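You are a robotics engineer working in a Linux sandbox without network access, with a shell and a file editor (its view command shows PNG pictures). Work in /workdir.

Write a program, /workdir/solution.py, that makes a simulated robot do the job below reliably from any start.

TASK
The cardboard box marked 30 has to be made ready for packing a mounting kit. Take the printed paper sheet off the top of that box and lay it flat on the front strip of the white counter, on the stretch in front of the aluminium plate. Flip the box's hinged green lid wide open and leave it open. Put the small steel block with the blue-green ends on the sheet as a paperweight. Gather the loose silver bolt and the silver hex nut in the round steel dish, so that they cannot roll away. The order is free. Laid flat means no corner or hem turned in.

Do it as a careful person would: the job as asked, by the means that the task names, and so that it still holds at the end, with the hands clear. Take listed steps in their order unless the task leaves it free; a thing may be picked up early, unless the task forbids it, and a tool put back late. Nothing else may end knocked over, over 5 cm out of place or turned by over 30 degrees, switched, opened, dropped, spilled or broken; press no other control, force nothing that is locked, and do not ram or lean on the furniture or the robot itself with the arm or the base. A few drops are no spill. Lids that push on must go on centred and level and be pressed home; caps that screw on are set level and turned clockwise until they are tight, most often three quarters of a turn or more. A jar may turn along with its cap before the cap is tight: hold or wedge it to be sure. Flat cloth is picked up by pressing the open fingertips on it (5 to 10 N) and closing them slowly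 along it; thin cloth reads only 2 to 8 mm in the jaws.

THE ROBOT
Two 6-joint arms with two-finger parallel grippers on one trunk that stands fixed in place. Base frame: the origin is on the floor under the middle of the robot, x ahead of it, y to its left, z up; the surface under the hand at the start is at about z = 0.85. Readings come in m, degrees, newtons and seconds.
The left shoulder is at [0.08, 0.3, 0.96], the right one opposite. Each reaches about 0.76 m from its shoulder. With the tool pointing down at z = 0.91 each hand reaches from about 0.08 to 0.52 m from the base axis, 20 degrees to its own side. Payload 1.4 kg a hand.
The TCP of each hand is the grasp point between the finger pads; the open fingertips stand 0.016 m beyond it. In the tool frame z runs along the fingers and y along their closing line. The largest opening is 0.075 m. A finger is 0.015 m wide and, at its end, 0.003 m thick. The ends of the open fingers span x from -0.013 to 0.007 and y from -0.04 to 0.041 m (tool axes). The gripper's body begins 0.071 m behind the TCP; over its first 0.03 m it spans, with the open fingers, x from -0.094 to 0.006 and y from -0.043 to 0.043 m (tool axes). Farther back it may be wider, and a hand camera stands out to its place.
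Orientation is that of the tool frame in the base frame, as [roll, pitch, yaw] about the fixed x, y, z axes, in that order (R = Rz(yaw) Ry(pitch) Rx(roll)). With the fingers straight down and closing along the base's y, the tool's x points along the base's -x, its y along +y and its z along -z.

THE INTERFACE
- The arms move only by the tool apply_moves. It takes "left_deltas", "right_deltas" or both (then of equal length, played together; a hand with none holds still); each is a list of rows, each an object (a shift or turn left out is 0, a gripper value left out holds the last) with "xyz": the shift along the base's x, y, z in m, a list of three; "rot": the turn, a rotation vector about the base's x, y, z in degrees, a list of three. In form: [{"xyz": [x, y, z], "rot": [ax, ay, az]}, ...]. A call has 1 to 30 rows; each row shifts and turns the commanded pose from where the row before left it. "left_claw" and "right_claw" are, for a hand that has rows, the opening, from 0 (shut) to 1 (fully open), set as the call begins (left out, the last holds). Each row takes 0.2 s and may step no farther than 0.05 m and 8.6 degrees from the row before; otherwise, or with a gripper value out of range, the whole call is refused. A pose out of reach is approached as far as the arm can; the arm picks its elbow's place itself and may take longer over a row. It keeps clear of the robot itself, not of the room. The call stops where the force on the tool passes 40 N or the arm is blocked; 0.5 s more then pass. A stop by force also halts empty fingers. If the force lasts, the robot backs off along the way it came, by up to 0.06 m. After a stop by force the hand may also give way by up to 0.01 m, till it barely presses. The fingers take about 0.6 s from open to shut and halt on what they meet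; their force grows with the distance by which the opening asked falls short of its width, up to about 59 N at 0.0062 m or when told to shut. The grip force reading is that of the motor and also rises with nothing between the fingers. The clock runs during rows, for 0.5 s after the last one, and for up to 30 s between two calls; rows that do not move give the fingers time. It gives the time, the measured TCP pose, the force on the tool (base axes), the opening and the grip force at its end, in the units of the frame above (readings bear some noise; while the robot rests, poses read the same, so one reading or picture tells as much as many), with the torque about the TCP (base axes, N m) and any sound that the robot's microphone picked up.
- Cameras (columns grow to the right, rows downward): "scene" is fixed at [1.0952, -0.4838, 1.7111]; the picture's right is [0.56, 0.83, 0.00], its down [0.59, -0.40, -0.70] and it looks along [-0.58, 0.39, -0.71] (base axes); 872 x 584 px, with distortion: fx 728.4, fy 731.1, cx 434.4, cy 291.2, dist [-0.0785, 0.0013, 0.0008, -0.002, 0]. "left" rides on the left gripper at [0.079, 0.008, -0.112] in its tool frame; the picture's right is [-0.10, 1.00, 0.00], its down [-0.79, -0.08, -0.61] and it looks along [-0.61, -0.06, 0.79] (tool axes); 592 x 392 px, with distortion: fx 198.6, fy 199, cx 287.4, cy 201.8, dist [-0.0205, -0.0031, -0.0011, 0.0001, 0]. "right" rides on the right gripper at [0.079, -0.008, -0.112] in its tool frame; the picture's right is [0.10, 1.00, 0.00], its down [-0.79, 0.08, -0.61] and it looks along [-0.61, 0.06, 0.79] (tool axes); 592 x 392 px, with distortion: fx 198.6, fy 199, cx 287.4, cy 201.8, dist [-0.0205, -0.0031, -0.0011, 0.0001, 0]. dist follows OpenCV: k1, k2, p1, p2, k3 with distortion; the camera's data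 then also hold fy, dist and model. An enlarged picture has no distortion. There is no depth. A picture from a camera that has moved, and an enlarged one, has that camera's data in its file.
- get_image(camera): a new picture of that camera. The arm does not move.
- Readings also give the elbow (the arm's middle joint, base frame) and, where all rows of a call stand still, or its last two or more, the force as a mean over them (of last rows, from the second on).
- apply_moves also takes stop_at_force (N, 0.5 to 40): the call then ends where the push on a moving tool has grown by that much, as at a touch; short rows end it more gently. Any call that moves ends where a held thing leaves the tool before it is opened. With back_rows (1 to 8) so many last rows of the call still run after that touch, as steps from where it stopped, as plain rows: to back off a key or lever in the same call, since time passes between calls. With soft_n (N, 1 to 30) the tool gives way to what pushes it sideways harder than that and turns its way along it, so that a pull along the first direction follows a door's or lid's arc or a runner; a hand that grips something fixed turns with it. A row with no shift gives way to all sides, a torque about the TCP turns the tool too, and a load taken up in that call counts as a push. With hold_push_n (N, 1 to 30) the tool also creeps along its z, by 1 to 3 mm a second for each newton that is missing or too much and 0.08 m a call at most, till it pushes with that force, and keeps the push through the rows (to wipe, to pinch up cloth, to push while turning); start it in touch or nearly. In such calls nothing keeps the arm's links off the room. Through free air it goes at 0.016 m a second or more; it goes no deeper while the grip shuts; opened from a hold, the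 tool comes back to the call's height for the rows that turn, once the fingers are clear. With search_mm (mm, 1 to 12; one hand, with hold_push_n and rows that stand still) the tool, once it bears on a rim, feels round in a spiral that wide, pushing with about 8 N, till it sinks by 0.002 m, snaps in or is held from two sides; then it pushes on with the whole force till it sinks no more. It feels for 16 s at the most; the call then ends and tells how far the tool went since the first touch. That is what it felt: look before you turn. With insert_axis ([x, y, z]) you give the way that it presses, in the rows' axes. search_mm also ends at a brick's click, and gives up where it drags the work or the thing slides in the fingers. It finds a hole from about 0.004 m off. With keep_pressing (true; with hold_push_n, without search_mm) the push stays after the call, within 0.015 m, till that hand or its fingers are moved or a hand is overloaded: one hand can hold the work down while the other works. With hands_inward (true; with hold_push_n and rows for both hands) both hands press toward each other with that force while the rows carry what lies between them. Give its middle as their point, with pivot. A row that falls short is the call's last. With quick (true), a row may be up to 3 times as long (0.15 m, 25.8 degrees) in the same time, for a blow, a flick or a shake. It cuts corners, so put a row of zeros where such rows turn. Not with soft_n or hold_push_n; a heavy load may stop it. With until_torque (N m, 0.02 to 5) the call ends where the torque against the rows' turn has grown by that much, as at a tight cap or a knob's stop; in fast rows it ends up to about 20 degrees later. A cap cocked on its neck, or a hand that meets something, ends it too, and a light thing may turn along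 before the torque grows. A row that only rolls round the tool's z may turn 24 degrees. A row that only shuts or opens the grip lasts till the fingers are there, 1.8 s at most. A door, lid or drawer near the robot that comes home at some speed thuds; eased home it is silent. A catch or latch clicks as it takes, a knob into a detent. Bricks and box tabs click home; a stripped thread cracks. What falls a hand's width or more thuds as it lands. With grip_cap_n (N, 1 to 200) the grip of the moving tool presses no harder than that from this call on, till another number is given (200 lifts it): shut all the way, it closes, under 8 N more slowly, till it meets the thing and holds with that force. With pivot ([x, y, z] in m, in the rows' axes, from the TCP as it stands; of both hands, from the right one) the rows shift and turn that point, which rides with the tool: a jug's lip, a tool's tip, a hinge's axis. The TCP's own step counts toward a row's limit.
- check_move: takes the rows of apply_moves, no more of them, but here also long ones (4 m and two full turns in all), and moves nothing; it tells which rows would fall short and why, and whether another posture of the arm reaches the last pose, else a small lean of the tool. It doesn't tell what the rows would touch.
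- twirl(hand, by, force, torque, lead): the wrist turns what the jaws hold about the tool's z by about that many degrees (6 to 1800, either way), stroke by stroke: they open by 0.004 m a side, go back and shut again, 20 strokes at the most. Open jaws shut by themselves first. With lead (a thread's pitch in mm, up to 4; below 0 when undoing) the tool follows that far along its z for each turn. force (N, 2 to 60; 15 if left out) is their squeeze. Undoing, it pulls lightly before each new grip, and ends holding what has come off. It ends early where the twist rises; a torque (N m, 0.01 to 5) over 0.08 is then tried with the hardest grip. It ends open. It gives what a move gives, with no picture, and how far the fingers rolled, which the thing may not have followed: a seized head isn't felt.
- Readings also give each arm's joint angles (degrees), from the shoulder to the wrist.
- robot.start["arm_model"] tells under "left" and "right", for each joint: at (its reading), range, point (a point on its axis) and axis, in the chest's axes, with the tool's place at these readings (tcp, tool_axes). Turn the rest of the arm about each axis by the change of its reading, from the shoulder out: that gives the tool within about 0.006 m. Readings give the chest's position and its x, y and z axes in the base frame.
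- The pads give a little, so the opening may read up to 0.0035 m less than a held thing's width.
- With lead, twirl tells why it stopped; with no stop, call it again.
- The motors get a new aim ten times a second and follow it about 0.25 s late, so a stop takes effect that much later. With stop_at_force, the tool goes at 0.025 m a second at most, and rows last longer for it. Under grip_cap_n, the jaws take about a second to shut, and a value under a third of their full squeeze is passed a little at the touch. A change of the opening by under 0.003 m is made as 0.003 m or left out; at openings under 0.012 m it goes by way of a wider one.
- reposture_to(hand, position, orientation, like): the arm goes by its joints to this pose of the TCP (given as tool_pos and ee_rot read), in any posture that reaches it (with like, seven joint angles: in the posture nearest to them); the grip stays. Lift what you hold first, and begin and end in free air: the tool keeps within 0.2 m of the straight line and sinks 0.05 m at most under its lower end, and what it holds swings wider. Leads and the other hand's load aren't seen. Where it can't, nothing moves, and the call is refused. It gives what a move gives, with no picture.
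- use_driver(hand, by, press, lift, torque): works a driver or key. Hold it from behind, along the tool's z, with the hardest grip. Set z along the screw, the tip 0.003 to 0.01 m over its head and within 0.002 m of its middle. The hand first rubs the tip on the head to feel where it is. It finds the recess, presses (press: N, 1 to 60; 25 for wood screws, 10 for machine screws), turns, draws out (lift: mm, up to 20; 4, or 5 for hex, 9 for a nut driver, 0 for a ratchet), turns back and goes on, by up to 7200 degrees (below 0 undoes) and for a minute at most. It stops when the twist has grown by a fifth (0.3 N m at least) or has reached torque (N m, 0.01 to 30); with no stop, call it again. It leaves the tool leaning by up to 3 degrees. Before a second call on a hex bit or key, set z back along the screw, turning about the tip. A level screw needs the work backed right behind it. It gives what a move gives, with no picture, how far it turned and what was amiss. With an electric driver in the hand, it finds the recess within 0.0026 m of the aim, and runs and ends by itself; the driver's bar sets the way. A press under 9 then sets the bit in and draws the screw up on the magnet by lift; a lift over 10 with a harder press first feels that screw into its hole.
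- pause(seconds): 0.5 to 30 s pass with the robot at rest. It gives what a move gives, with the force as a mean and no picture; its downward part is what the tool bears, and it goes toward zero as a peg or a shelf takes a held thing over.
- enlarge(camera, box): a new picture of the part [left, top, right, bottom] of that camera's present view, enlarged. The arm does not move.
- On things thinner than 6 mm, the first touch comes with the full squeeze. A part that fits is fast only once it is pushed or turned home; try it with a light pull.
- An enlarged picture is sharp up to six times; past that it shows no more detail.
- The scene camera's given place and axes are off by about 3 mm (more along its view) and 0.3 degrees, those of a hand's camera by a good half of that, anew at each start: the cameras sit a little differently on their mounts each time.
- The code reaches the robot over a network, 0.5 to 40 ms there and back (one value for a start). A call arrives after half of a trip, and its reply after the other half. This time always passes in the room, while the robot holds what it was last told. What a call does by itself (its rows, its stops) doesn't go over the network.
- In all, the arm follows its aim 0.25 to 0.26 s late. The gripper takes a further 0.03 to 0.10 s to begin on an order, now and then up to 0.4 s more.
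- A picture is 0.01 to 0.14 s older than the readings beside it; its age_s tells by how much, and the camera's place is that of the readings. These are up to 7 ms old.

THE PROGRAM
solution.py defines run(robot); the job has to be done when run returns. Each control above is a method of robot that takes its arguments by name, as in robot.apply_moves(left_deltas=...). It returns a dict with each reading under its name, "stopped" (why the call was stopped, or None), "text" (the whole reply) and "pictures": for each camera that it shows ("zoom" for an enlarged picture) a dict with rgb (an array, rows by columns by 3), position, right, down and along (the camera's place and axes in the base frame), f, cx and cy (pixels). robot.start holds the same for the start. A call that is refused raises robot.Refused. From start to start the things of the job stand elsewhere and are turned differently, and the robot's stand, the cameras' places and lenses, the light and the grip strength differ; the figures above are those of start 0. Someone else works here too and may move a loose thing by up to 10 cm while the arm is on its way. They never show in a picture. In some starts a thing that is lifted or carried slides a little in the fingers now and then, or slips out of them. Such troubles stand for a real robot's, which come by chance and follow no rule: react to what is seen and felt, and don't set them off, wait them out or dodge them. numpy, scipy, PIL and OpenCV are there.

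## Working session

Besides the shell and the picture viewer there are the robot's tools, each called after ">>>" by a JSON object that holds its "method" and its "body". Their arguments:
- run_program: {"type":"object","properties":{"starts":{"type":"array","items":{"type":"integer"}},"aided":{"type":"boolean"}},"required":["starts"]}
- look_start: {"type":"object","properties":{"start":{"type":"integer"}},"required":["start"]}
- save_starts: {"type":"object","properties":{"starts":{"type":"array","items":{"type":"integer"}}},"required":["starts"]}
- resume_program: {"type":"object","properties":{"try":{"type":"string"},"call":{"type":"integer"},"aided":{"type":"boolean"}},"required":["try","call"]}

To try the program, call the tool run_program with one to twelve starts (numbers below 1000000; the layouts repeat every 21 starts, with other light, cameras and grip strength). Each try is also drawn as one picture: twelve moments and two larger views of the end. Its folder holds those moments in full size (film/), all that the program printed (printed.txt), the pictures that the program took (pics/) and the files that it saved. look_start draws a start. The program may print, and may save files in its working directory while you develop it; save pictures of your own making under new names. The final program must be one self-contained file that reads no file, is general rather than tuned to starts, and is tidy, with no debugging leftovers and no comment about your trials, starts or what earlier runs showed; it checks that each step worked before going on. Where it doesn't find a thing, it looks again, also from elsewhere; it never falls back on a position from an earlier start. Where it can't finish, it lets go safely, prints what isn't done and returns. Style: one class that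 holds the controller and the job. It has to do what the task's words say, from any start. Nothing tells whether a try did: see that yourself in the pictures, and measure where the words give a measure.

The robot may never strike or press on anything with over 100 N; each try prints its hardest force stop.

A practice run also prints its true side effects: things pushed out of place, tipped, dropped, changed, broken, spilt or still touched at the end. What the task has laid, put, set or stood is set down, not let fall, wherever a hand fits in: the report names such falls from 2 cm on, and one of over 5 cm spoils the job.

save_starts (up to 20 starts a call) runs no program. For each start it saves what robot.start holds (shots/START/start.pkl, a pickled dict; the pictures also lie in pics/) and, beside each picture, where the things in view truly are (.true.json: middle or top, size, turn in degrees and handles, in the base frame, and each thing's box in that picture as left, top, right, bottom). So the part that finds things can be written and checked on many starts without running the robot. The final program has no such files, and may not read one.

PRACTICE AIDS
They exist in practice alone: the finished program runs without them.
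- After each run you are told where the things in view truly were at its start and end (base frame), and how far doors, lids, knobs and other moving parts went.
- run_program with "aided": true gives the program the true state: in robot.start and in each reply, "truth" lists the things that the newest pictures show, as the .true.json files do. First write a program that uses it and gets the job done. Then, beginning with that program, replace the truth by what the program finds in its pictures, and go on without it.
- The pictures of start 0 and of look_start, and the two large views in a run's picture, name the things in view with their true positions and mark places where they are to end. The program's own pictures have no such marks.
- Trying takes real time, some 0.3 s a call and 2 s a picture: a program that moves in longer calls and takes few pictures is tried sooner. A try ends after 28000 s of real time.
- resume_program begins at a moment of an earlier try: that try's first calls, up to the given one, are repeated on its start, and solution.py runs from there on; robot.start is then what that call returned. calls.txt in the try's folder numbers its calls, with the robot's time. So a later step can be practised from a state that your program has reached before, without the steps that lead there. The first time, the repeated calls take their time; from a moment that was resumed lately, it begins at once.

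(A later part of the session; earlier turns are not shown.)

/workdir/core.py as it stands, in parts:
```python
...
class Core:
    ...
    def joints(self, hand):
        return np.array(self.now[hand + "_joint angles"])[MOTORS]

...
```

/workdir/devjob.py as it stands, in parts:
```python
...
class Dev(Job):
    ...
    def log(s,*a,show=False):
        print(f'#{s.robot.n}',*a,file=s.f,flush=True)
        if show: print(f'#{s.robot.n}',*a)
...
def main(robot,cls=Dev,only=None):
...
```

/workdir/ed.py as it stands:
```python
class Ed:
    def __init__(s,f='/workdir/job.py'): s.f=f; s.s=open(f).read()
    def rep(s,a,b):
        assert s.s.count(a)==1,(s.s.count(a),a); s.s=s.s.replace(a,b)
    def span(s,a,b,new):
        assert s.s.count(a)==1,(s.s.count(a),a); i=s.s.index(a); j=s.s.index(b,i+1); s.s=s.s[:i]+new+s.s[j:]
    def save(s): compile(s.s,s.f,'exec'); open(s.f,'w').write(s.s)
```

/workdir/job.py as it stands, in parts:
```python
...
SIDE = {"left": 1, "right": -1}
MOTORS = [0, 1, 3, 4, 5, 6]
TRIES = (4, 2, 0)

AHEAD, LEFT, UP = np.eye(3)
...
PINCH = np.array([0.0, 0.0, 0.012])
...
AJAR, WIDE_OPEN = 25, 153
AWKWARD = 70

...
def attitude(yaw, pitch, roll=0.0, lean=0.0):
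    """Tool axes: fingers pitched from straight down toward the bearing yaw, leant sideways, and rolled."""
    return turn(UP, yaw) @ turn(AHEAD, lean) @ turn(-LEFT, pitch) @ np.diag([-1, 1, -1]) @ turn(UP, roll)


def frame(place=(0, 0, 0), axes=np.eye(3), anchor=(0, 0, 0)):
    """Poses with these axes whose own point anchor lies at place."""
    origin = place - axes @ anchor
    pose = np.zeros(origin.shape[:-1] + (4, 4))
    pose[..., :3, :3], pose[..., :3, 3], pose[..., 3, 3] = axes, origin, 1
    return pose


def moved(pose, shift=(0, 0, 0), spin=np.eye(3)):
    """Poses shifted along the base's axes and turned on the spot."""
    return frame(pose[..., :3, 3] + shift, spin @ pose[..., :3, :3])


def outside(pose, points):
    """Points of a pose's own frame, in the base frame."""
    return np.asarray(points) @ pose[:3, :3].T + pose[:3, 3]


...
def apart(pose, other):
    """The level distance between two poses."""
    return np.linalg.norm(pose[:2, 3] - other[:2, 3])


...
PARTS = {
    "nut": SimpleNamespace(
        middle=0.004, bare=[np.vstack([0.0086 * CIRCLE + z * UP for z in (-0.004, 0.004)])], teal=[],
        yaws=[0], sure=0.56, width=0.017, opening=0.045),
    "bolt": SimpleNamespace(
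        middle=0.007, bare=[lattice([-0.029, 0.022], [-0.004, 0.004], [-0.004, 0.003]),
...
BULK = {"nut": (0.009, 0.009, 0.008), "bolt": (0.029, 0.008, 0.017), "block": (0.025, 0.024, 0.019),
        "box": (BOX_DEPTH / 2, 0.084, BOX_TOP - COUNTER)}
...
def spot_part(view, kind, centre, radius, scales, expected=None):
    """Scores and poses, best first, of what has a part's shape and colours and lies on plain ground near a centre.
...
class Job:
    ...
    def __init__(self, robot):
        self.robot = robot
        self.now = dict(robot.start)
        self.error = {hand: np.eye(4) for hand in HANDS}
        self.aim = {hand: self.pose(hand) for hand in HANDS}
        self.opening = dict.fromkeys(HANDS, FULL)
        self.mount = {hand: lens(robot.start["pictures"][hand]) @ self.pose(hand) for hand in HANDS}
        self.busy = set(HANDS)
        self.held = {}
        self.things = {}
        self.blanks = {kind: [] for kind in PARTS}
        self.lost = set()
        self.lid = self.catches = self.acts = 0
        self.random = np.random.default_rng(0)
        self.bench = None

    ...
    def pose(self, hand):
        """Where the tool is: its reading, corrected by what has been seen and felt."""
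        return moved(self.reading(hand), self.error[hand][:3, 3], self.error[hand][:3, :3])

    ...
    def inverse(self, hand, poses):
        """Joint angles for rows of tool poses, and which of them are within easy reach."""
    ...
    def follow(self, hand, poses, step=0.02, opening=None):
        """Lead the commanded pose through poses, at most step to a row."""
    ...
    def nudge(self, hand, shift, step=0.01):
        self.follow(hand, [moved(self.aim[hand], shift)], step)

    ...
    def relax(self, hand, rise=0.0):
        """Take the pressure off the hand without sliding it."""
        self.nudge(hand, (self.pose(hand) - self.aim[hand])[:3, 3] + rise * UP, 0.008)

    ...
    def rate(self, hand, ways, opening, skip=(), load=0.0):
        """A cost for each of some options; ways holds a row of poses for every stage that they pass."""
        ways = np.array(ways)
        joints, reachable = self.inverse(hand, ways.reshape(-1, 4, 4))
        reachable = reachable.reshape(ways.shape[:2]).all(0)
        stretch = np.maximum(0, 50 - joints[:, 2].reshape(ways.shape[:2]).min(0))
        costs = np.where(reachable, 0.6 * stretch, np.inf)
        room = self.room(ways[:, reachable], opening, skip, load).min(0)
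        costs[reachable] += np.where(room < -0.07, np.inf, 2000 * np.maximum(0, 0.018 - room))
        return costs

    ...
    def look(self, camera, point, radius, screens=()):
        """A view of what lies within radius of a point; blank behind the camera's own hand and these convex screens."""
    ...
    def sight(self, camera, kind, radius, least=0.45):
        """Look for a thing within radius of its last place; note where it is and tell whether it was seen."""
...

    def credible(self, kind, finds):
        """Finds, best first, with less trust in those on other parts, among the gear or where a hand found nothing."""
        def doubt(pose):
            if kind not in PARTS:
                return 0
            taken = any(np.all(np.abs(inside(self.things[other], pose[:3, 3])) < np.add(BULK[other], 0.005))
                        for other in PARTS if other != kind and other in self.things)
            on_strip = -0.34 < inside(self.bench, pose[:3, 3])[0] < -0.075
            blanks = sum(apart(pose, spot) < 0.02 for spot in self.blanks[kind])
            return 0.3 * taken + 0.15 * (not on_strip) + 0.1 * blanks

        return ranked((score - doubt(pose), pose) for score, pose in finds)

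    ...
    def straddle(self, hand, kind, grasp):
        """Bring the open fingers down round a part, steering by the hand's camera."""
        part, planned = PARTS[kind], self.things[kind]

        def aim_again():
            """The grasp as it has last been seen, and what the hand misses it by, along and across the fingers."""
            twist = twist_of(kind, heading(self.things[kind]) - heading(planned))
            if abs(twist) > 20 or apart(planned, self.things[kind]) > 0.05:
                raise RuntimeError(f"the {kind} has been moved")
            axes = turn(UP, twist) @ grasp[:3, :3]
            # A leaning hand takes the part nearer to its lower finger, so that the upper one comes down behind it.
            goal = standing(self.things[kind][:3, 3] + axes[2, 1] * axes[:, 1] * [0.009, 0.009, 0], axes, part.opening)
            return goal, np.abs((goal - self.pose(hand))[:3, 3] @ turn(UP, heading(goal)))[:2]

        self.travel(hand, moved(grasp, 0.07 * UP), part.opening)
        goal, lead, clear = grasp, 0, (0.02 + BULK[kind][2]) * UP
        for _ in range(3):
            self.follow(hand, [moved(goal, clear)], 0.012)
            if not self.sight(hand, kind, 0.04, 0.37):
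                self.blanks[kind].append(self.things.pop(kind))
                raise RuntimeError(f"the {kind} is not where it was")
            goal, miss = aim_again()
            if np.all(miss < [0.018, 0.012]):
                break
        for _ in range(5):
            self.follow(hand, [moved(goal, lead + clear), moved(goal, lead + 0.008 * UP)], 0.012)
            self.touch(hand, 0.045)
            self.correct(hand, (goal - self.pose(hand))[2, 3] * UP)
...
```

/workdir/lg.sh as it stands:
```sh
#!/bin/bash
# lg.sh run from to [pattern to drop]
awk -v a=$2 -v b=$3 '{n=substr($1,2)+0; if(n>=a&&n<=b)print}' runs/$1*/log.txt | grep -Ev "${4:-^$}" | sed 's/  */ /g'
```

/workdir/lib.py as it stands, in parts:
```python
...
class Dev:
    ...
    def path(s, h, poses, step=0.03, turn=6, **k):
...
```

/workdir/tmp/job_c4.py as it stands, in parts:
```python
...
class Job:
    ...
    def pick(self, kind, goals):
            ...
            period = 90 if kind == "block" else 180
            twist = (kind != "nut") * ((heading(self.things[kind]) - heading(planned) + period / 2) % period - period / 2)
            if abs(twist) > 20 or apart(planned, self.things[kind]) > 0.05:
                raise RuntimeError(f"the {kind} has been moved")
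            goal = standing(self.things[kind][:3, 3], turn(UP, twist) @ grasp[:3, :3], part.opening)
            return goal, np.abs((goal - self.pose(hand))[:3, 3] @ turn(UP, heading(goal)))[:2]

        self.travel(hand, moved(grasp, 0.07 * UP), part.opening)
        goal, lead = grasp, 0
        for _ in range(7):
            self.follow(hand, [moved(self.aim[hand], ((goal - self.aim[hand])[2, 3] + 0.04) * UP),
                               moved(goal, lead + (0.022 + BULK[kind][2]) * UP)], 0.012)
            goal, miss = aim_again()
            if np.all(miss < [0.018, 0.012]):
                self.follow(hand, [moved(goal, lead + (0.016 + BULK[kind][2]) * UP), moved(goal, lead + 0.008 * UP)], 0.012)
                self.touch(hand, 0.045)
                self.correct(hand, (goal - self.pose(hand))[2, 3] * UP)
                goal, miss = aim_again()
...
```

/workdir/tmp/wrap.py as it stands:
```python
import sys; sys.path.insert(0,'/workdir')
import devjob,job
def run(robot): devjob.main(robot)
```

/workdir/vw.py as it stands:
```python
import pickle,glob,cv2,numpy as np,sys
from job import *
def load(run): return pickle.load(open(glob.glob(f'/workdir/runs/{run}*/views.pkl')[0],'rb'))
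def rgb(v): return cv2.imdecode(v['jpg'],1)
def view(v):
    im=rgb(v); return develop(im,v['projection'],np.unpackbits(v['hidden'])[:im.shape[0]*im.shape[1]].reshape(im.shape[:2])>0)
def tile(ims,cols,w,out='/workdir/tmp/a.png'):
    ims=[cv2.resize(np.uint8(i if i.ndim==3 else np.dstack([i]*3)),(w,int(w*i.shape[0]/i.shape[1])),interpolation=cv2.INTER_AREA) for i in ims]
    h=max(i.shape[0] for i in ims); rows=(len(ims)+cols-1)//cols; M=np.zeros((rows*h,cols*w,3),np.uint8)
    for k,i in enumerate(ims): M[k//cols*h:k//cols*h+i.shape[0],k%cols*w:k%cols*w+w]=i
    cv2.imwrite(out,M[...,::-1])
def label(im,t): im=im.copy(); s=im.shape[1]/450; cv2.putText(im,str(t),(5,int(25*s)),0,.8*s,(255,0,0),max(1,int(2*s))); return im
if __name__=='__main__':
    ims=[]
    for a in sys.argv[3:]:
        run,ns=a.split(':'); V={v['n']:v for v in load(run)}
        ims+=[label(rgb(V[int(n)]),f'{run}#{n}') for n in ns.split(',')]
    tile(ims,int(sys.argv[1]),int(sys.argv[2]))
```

View /workdir/tmp/a.png

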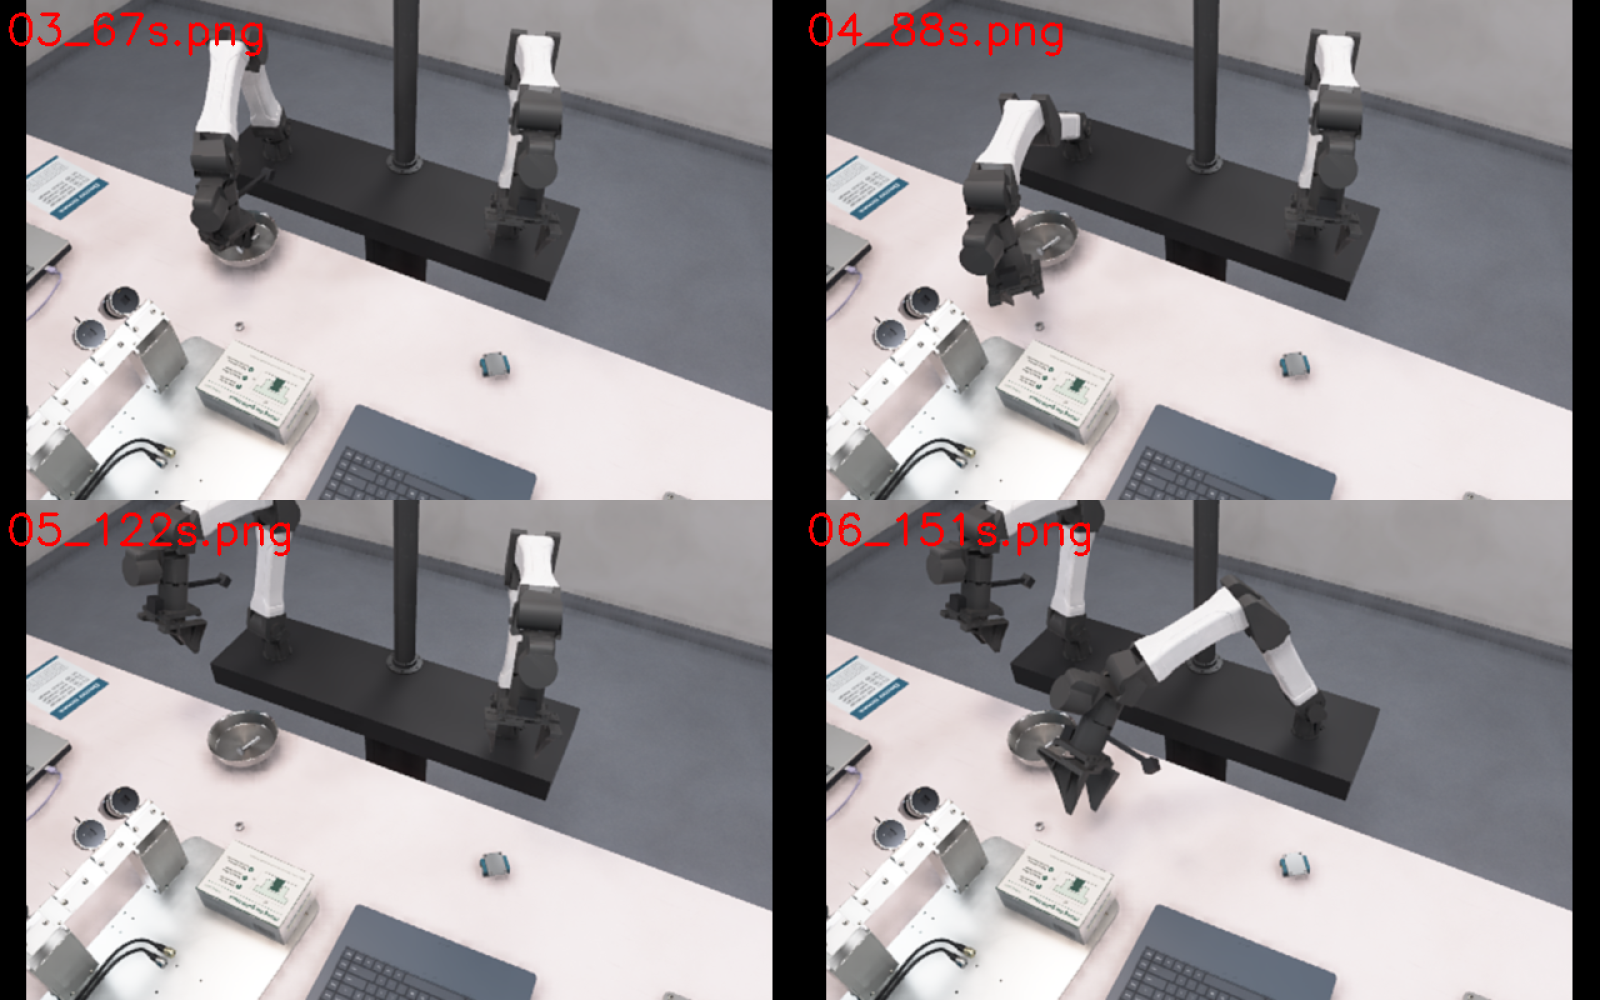

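```bash
cd /workdir && cat > solution.py <<'EOF'
import sys; sys.path.insert(0,'/workdir')
import devjob,job
from job import *
class B(devjob.Dev):
    def snap(s,h='right'):
        s.log('   joints',s.now[h+'_joint angles'],'elbow',s.now[h+'_elbow'],'model',np.round(s.inverse(h,s.aim[h][None])[0][0],1))
        s.look('scene',np.array([.4,-.15,.98]),0.25); s.look(h,outside(s.pose(h),PINCH),0.08)
    def run(s):
        s.busy=set(); h='right'
        s.snap()
        for k in range(3): s.follow(h,[s.aim[h]]*2); s.snap()
        g=frame([.524,-.093,.895],attitude(45,20))
        s.follow(h,[moved(g,[0,0,.0])],.012); s.snap()
        for k in range(4):
            s.nudge(h,np.array([.005,.009,0])); s.snap()
        for k in range(2): s.follow(h,[s.aim[h]]*2); s.snap()
def run(robot): devjob.main(robot,B)
EOF
```

```text
(no output)
```

>>> {"method": "resume_program", "body": {"try": "047_start112", "call": 67, "aided": true}}

```text
start 112: the program crashed; ended at 100 s after 25 calls; force stops 1, the hardest at 40 N; side effects: none; picture: runs/048_start112/film.png
truly, at the start (base frame, m): printed paper sheet middle [0.645, 0.045, 0.918], its own corners [[0.591, 0.128, 0.918], [0.592, -0.037, 0.92], [0.699, -0.037, 0.918], [0.698, 0.128, 0.919]], 100% lying open; counter front strip top [0.405, 0.07, 0.85], turned -90.0 degrees; white cardboard box lid middle [0.641, 0.045, 0.916], turned to -0.0 degrees (shut 0.0, open 165.0); small sample block middle [0.402, 0.396, 0.859], turned -55.0 degrees; bolt middle [0.507, -0.149, 0.859], turned -157.0 degrees; parts dish top [0.352, -0.192, 0.864], turned -112.0 degrees; nut middle [0.531, -0.082, 0.854], turned -131.0 degrees; steel parts dish middle [0.352, -0.192, 0.871], turned -112.0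 degrees; grey laptop network plug middle [0.595, -0.527, 0.862], turned 1.0 degrees; suction tool middle [0.67, -0.192, 1.026], turned 87.0 degrees; dark laptop ctrl key middle [0.668, 0.31, 0.868], slid to -0.0 (shut 0.0, open 0.002); dark laptop left key middle [0.669, 0.292, 0.868], slid to -0.0 (shut 0.0, open 0.002); dark laptop alt key middle [0.668, 0.327, 0.868], slid to -0.0 (shut 0.0, open 0.002); dark laptop up key middle [0.67, 0.274, 0.868], slid to -0.0 (shut 0.0, open 0.002); dark laptop down key middle [0.67, 0.256, 0.868], slid to -0.0 (shut 0.0, open 0.002); dark laptop right key middle [0.671, 0.238, 0.868], slid to -0.0 (shut 0.0, open 0.002)
truly, at the end (base frame, m): printed paper sheet middle [0.645, 0.045, 0.918], its own corners [[0.591, 0.128, 0.918], [0.592, -0.037, 0.92], [0.699, -0.037, 0.918], [0.698, 0.128, 0.919]], 100% lying open; counter front strip top [0.405, 0.07, 0.85], turned -90.0 degrees; white cardboard box lid middle [0.641, 0.045, 0.916], turned to -0.0 degrees (shut 0.0, open 165.0); small sample block middle [0.402, 0.396, 0.859], turned -55.0 degrees; bolt middle [0.355, -0.177, 0.873], turned 169.0 degrees; parts dish top [0.352, -0.192, 0.864], turned -112.0 degrees; nut middle [0.531, -0.082, 0.854], turned -131.0 degrees; white cardboard box middle [0.646, 0.045, 0.886], turned -90.0 degrees; steel parts dish middle [0.352, -0.192, 0.871], turned -112.0 degrees; suction tool middle [0.67, -0.192, 1.026], turned 87.0 degrees; brass round connector middle [0.799, -0.045, 0.863], turned 1.0 degrees; silver round connector middle [0.818, -0.046, 0.863], turned -5.0 degrees; touch probe tool middle [0.745, -0.198, 1.032], turned 87.0 degrees; dark laptop right key middle [0.671, 0.238, 0.868], slid to -0.0 (shut 0.0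, open 0.002); dark laptop end key middle [0.69, 0.239, 0.868], slid to -0.0 (shut 0.0, open 0.002); dark laptop down key middle [0.67, 0.256, 0.868], slid to -0.0 (shut 0.0, open 0.002)
truly, parts that move: white cardboard box lid turns from 0 (shut) to 165 (open) degrees: -0 at the start, -0 to -0 on the way, -0 at the end; dark laptop ctrl key slides from 0 (shut) to 2 (open) mm: -0 at the start, -0 to -0 on the way, -0 at the end; dark laptop left key slides from 0 (shut) to 2 (open) mm: -0 at the start, -0 to -0 on the way, -0 at the end; dark laptop alt key slides from 0 (shut) to 2 (open) mm: -0 at the start, -0 to -0 on the way, -0 at the end; dark laptop up key slides from 0 (shut) to 2 (open) mm: -0 at the start, -0 to -0 on the way, -0 at the end; dark laptop down key slides from 0 (shut) to 2 (open) mm: -0 at the start, -0 to -0 on the way, -0 at the end; dark laptop right key slides from 0 (shut) to 2 (open) mm: -0 at the start, -0 to -0 on the way, -0 at the end; grey laptop ctrl key slides from 0 (shut) to 2 (open) mm: -0 at the start, -0 to -0 on the way, -0 at the end
Traceback (most recent call last):
  File "solution.py", line 17, in run
    def run(robot): devjob.main(robot,B)
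                    ~~~~~~~~~~~^^^^^^^^^
  File "/workdir/devjob.py", line 82, in main
    try: d.run()
         ~~~~~^^
  File "solution.py", line 15, in run
    s.nudge(h,np.array([.005,.009,0])); s.snap()
    ~~~~~~~^^^^^^^^^^^^^^^^^^^^^^^^^^^
  File "/workdir/job.py", line 446, in nudge
    self.follow(hand, [moved(self.aim[hand], shift)], step)
    ~~~~~~~~~~~^^^^^^^^^^^^^^^^^^^^^^^^^^^^^^^^^^^^^^^^^^^^
  File "/workdir/devjob.py", line 36, in follow
    try: super().follow(hand,poses,step,opening)
         ~~~~~~~~~~~~~~^^^^^^^^^^^^^^^^^^^^^^^^^
  File "/workdir/job.py", line 442, in follow
    raise RuntimeError(f"the {hand} hand was stopped ({reply['stopped'] or 'out of reach'})")
RuntimeError: the right hand was stopped (stopped in row 2 (right hand): the force on the tool passed its limit at 40 N (the readings are from after the stop); the commanded pose is now the measured one)
```

```bash
cd /workdir && ./lg.sh 048_start112 0 100 | cut -c1-190; python3 - <<'EOF'
from vw import *
V=load('048_start112')
S=[v for v in V if v['camera']=='scene']; H=[v for v in V if v['camera']!='scene']
tile([label(rgb(v),v['n']) for v in [S[0],S[4],S[6],S[8],H[0],H[4],H[6],H[8]]],4,420)
import pickle; st=pickle.load(open('tmp/start112.pkl','rb')); print(st['arm_model']['right']['range'], st['arm_model']['right']['point'])
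EOF
```

```text
#0 joints [23.1, 48.2, 0.0, 45.5, 66.6, 82.5, -20.2] elbow [0.2591, -0.215, 1.136] model [ 23.1 48.2 45.5 66.6 82.4 -20.2]
#3 run r aim [524 -95 939] at 524.5 -94.6 938.7 rot [0. 0. 0.] op 74.5 F [2 0 1]
#3 joints [23.1, 48.3, 0.0, 45.4, 66.6, 82.5, -20.2] elbow [0.26, -0.2151, 1.135] model [ 23.1 48.2 45.5 66.6 82.4 -20.2]
#6 run r aim [524 -95 939] at 524.4 -94.6 938.6 rot [-0.1 0.1 -0. ] op 74.5 F [2 1 2]
#6 joints [23.1, 48.3, 0.0, 45.4, 66.6, 82.5, -20.2] elbow [0.26, -0.2151, 1.135] model [ 23.1 48.2 45.5 66.6 82.4 -20.2]
#9 run r aim [524 -95 939] at 524.4 -94.6 938.6 rot [-0.1 0.1 -0. ] op 74.5 F [2 1 2]
#9 joints [23.1, 48.3, 0.0, 45.4, 66.6, 82.5, -20.2] elbow [0.26, -0.2151, 1.135] model [ 23.1 48.2 45.5 66.6 82.4 -20.2]
#12 run r aim [524 -93 895] at 522.6 -92.9 887.4 rot [-0.3 1. 0.4] op 74.5 F [10 4 2]
#12 joints [23.4, 49.5, 0.0, 54.7, 58.1, 82.6, -20.6] elbow [0.262, -0.212, 1.1319] model [ 23.4 48.5 55. 57.8 82.8 -20.4]
#15 run r aim [529 -84 895] at 530.3 -83.0 895.7 rot [0.2 0.1 0.6] op 74.5 F [-10 -6 -3]
#15 joints [24.1, 51.9, 0.0, 48.6, 60.8, 82.7, -20.2] elbow [0.2681, -0.207, 1.123] model [ 24.1 51.3 49.9 60. 83. -19.7]
#18 run r aim [534 -75 895] at 535.0 -73.9 895.9 rot [0.2 0.2 0.6] op 74.5 F [-11 -6 -2]
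#18 joints [24.8, 55.4, 0.0, 42.2, 63.7, 82.8, -19.6] elbow [0.2749, -0.2011, 1.1099] model [ 24.8 54.5 44. 62.6 83.2 -19.1]
#21 run r aim [539 -66 895] at 538.3 -65.0 894.0 rot [-0. 0.5 0.6] op 74.5 F [-13 -6 -3]
#21 joints [25.5, 59.6, 0.0, 34.7, 67.4, 83.0, -18.9] elbow [0.283, -0.1931, 1.0939] model [ 25.5 58.5 36.5 66. 83.4 -18.4]
#24 run r aim [545 -57 891] at 544.6 -57.0 890.6 rot [0. 0. 0.] op 74.5 F [8 4 0]Traceback (most recent call last):
  File "<stdin>", line 4, in <module>
IndexError: list index out of range
```

View /workdir/tmp/a.png

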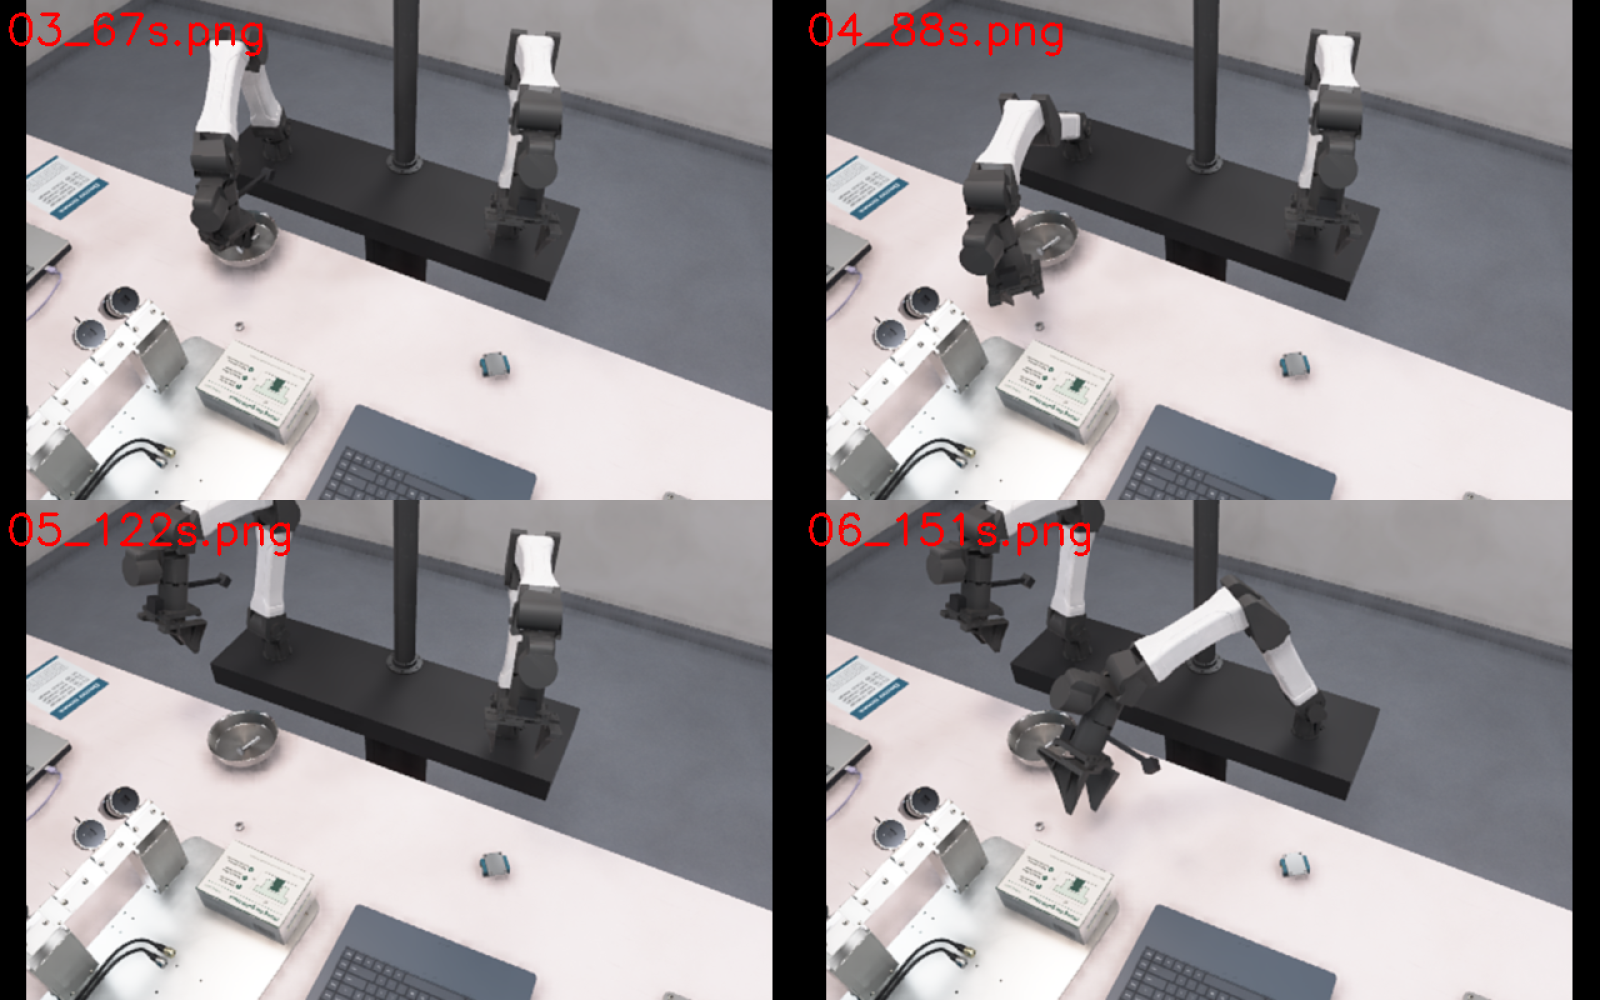

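```bash
cd /workdir && python3 - <<'EOF'
from vw import *
V=load('048_start112')
S=[v for v in V if v['camera']=='scene']; H=[v for v in V if v['camera']!='scene']
tile([label(rgb(v),v['n']) for v in S[4:8]+H[4:8]],4,420)
import pickle; st=pickle.load(open('tmp/start112.pkl','rb')); print(st['arm_model']['right']['range'], st['arm_model']['right']['point'])
for v in H[3:]:
    w=view(v)
    for sc in (.86,.93,1,1.08,1.16,1.25,1.35):
        f=spot_part(w,'nut',np.array([.54,-.07,.85]),0.05,[sc])
        if f: print(v['n'],sc,'%.2f'%f[0][0],np.round(f[0][1][:2,3]*1000),end=' | ')
    print()
EOF
```

```text
[[-148.0, 173.0], [-88.0, 118.0], [0.0, 0.0], [2.0, 175.0], [-88.0, 88.0], [2.0, 178.0], [-118.0, 118.0]] [[0.06, -0.3, -0.0409], [0.08, -0.2999, 0.0], [0.08, -0.2999, 0.0], [0.2863, -0.299, 0.1647], [0.5385, -0.298, 0.161], [0.5792, -0.2979, 0.0876], [0.5403, -0.2984, 0.0517]]
11 0.86 0.62 [548. -59.] | 11 0.93 0.76 [547. -60.] | 11 1 0.87 [547. -60.] | 11 1.08 0.96 [547. -61.] | 11 1.16 0.95 [547. -61.] | 11 1.25 0.84 [547. -60.] | 11 1.35 0.72 [548. -60.] | 
14 0.86 0.68 [547. -54.] | 14 0.93 0.73 [547. -55.] | 14 1 0.74 [547. -55.] | 14 1.08 0.74 [546. -55.] | 14 1.16 0.71 [545. -57.] | 14 1.25 0.68 [544. -59.] | 14 1.35 0.64 [544. -60.] | 
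17 0.86 0.75 [546. -57.] | 17 0.93 0.80 [546. -57.] | 17 1 0.78 [546. -57.] | 17 1.08 0.74 [545. -59.] | 17 1.16 0.72 [544. -60.] | 17 1.25 0.71 [543. -61.] | 17 1.35 0.66 [543. -62.] | 
20 0.86 0.75 [545. -57.] | 20 0.93 0.75 [545. -58.] | 20 1 0.74 [545. -59.] | 20 1.08 0.73 [543. -60.] | 20 1.16 0.73 [543. -61.] | 20 1.25 0.69 [543. -62.] | 20 1.35 0.60 [543. -62.] | 
23 0.86 0.80 [549. -55.] | 23 0.93 0.85 [549. -55.] | 23 1 0.84 [548. -56.] | 23 1.08 0.81 [548. -57.] | 23 1.16 0.77 [548. -57.] | 23 1.25 0.70 [548. -58.] | 23 1.35 0.60 [549. -57.] | 
```

View /workdir/tmp/a.png

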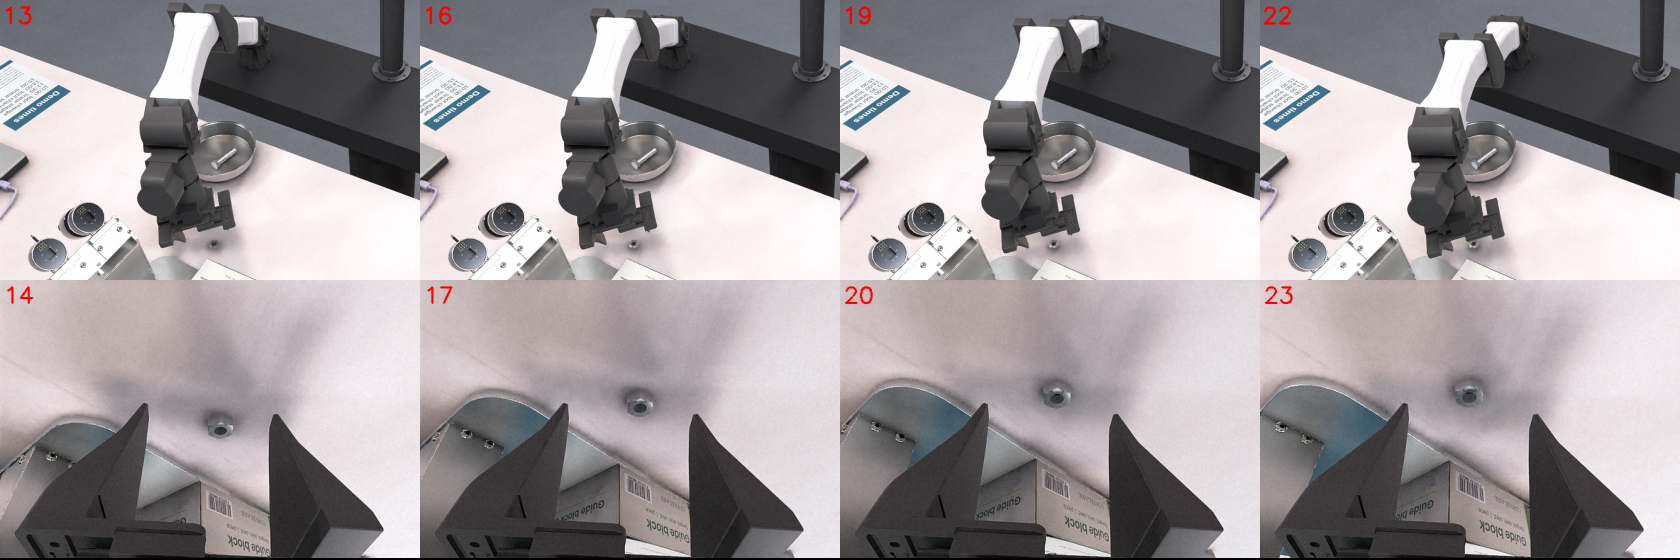

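```bash
cd /workdir && cp job.py tmp/job_c7.py && python3 t_plan.py > tmp/plan_old.txt; cat > tmp/e1.py <<'EOF'
from ed import Ed
e=Ed()
e.rep('''        self.lid = self.catches = self.acts = 0
''','''        self.lid = self.catches = self.acts = 0
        self.bend = 60
''')
e.rep('''        stretch = np.maximum(0, 50 - joints[:, 2].reshape(ways.shape[:2]).min(0))
        costs = np.where(reachable, 0.6 * stretch, np.inf)
''','''        stretch = np.maximum(0, self.bend - joints[:, ELBOW].reshape(ways.shape[:2]).min(0))
        costs = np.where(reachable, 1.2 * stretch, np.inf)
''')
e.rep('''MOTORS = [0, 1, 3, 4, 5, 6]
''','''MOTORS, ELBOW = [0, 1, 3, 4, 5, 6], 2
''')
e.rep('''            blanks = sum(apart(pose, spot) < 0.02 for spot in self.blanks[kind])
            return 0.3 * taken + 0.15 * (not on_strip) + 0.1 * blanks
''','''            return 0.3 * taken + 0.15 * (not on_strip) + 0.1 * self.misses(kind, pose)
''')
e.rep('''    def credible(self, kind, finds):
''','''    def misses(self, kind, pose):
        """How often a hand has gone for a part at this pose in vain."""
        return sum(apart(pose, spot) < 0.02 for spot in self.blanks[kind])

    def credible(self, kind, finds):
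''')
e.rep('''        part, planned = PARTS[kind], self.things[kind]

''','''        part, planned = PARTS[kind], self.things[kind]
        clear, leeway = (0.02 + BULK[kind][2]) * UP, min(0.04 + 0.015 * self.misses(kind, planned), 0.07)

''')
e.rep('''            if abs(twist) > 20 or apart(planned, self.things[kind]) > 0.05:
                raise RuntimeError(f"the {kind} has been moved")
''','''            if abs(twist) > 20 or apart(planned, self.things[kind]) > leeway + 0.01:
                self.blanks[kind].append(planned)
                raise RuntimeError(f"the {kind} has been moved")
''')
e.rep('''            return goal, np.abs((goal - self.pose(hand))''','''            # An arm that is nearly straight feels forces that are not there.
            if self.bend < 80 and self.inverse(hand, moved(goal, clear)[None])[0][0, ELBOW] < 36:
                self.bend += 10
                raise RuntimeError(f"the {kind} lies too far out for this grasp")
            return goal, np.abs((goal - self.pose(hand))''')
e.rep('''        goal, lead, clear = grasp, 0, (0.02 + BULK[kind][2]) * UP
''','''        goal, lead = grasp, 0
''')
e.rep('''            if not self.sight(hand, kind, 0.04, 0.37):
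                self.blanks''','''            if not self.sight(hand, kind, leeway, 0.37):
                self.blanks''')
e.save()
EOF
PYTHONPATH=. python3 tmp/e1.py && python3 t_plan.py > tmp/plan_new.txt; paste -d'\n' tmp/plan_old.txt tmp/plan_new.txt | sed -E 's/ box\[[^]]*\] dish\[[^]]*\]//; s/ room[-0-9]+//g; s/ off[0-9]+//g; s/ jut\[[^]]*\]//' | cut -c1-200
```

```text
0 | bolt[519 -233] r tilt15 lean0 c17 | nut[505 27] l tilt25 lean0 c47 | lay l 2 [-220 -10] yaw10 p63 | block[428 288] l tilt0 1.8s
0 | bolt[519 -234] r tilt20 lean0 c22 | nut[503 25] l tilt30 lean0 c54 | lay l 2 [-220 -10] yaw10 p63 | block[428 288] l tilt0 1.8s
3 | bolt[519 -194] r tilt10 lean-10 c16 | nut[530 34] r tilt35 lean0 c58 | lay l 1 [-220 -30] yaw10 p63 | block[376 217] l tilt10 1.4s
3 | bolt[519 -194] r tilt10 lean-10 c16 | nut[529 33] r tilt40 lean0 c62 | lay l 1 [-220 -30] yaw10 p63 | block[376 218] l tilt15 1.6s
4 | bolt[576 -60] r tilt35 lean0 c43 | nut[434 109] r tilt30 lean0 c62 | lay l 1 [-220 -20] yaw10 p63 | block[555 420] l tilt30 1.9s
4 | bolt[576 -60] r tilt35 lean0 c53 | nut[431 111] r tilt35 lean0 c73 | lay l 1 [-220 -20] yaw10 p63 | block[555 420] l tilt35 1.9s
5 | bolt[545 -59] r tilt30 lean0 c39 | nut[413 97] r tilt25 lean0 c50 | lay l 1 [-220 -30] yaw10 p63 | block[385 465] l tilt5 2.4s
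5 | bolt[545 -59] r tilt30 lean0 c50 | nut[412 96] r tilt30 lean0 c56 | lay l 1 [-220 -30] yaw10 p63 | block[385 465] l tilt10 2.2s
6 | bolt[511 -278] r tilt10 lean0 c11 | nut[535 -147] r tilt20 lean0 c41 | lay l 16 [-200 10] yaw-4 p63 | block[467 219] l tilt0 1.8s
6 | bolt[510 -278] r tilt15 lean0 c16 | nut[534 -147] r tilt25 lean0 c49 | lay l 16 [-200 10] yaw-4 p63 | block[467 219] l tilt0 1.6s
7 | bolt[504 -150] r tilt15 lean0 c15 | nut[527 -83] r tilt20 lean0 c47 | lay l 1 [-220 -30] yaw10 p63 | block[402 396] l tilt0 1.9s
7 | bolt[503 -151] r tilt20 lean0 c20 | nut[526 -84] r tilt25 lean0 c53 | lay l 1 [-220 -30] yaw10 p63 | block[402 396] l tilt0 1.8s
8 | bolt[580 -436] r tilt30 lean0 c40 | nut[493 -177] r tilt5 lean0 c25 | lay r 1 [-220 -30] yaw10 p63 | block[513 135] l tilt40 1.7s
8 | bolt[579 -434] r tilt31 lean-10 c45 | nut[494 -178] r tilt0 lean0 c31 | lay r 1 [-220 -30] yaw10 p63 | block[513 135] l tilt40 1.6s
9 | bolt[471 -293] r tilt10 lean0 c13 | nut[511 -232] r tilt10 lean0 c24 | lay r 1 [-220 -30] yaw10 p63 | block[369 196] l tilt40 1.7s
9 | bolt[472 -295] r tilt0 lean0 c14 | nut[511 -233] r tilt15 lean0 c31 | lay r 1 [-220 -30] yaw10 p63 | block[369 196] l tilt40 1.7s
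10 | bolt[584 -54] r tilt31 lean30 c50 | nut[493 127] l tilt20 lean0 c41 | lay l 2 [-220 -10] yaw10 p63 | block[526 505] l tilt25 1.7s
10 | bolt[584 -53] r tilt33 lean30 c58 | nut[492 127] l tilt25 lean0 c47 | lay l 2 [-220 -10] yaw10 p63 | block[525 505] l tilt30 1.7s
11 | bolt[500 -63] r tilt10 lean10 c17 | nut[428 31] r tilt20 lean0 c36 | lay l 1 [-220 -30] yaw10 p63 | block[479 453] l tilt10 2.4s
11 | bolt[500 -63] r tilt10 lean10 c22 | nut[427 30] r tilt25 lean0 c42 | lay l 1 [-220 -30] yaw10 p63 | block[478 453] l tilt15 2.3s
12 | bolt[441 -115] r tilt5 lean0 c6 | nut[500 58] r tilt35 lean0 c64 | lay l 1 [-220 -30] yaw10 p63 | block[567 363] l tilt25 2.1s
12 | bolt[441 -115] r tilt5 lean0 c9 | nut[500 58] r tilt40 lean0 c67 | lay l 1 [-220 -30] yaw10 p63 | block[566 363] l tilt30 1.9s
14 | bolt[481 -163] r tilt5 lean0 c8 | nut[448 -91] r tilt5 lean0 c23 | lay l 1 [-220 -30] yaw10 p63 | block[490 172] l tilt0 2.2s
14 | bolt[481 -162] r tilt0 lean0 c14 | nut[447 -92] r tilt10 lean0 c23 | lay l 1 [-220 -30] yaw10 p63 | block[490 172] l tilt0 2.0s
15 | bolt[421 -118] r tilt0 lean0 c0 | nut[489 7] r tilt25 lean0 c49 | lay l 1 [-220 -30] yaw10 p63 | block[502 347] l tilt0 2.3s
15 | bolt[421 -118] r tilt0 lean0 c4 | nut[489 5] r tilt30 lean0 c54 | lay l 1 [-220 -30] yaw10 p63 | block[502 347] l tilt0 2.1s
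16 | bolt[567 -20] r tilt30 lean30 c50 | nut[458 53] r tilt25 lean0 c72 | lay l 1 [-220 -30] yaw10 p63 | block[402 207] l tilt15 2.2s
16 | bolt[566 -19] r tilt31 lean30 c54 | nut[458 53] r tilt30 lean0 c50 | lay l 1 [-220 -30] yaw10 p63 | block[401 208] l tilt20 2.1s
18 | bolt[571 -225] r tilt25 lean0 c25 | nut[506 -37] r tilt25 lean0 c49 | lay l 1 [-220 -30] yaw10 p63 | block[401 213] l tilt15 1.8s
18 | bolt[571 -225] r tilt25 lean0 c33 | nut[506 -38] r tilt30 lean0 c54 | lay l 1 [-220 -30] yaw10 p63 | block[400 214] l tilt20 1.7s
19 | bolt[491 -274] r tilt5 lean0 c7 | nut[447 -33] r tilt10 lean0 c31 | lay l 1 [-220 -20] yaw10 p63 | block[419 254] l tilt0 2.1s
19 | bolt[490 -274] r tilt10 lean0 c12 | nut[446 -33] r tilt15 lean0 c38 | lay l 1 [-220 -20] yaw10 p63 | block[419 254] l tilt0 1.8s
```

```bash
cd /workdir && sed -i 's/self.bend = 60/self.bend = 55/; s/self.bend < 80/self.bend < 75/; s/^AWKWARD = 70/AWKWARD = 75/' job.py && cp tmp/wrap.py solution.py
```

```text
(no output)
```

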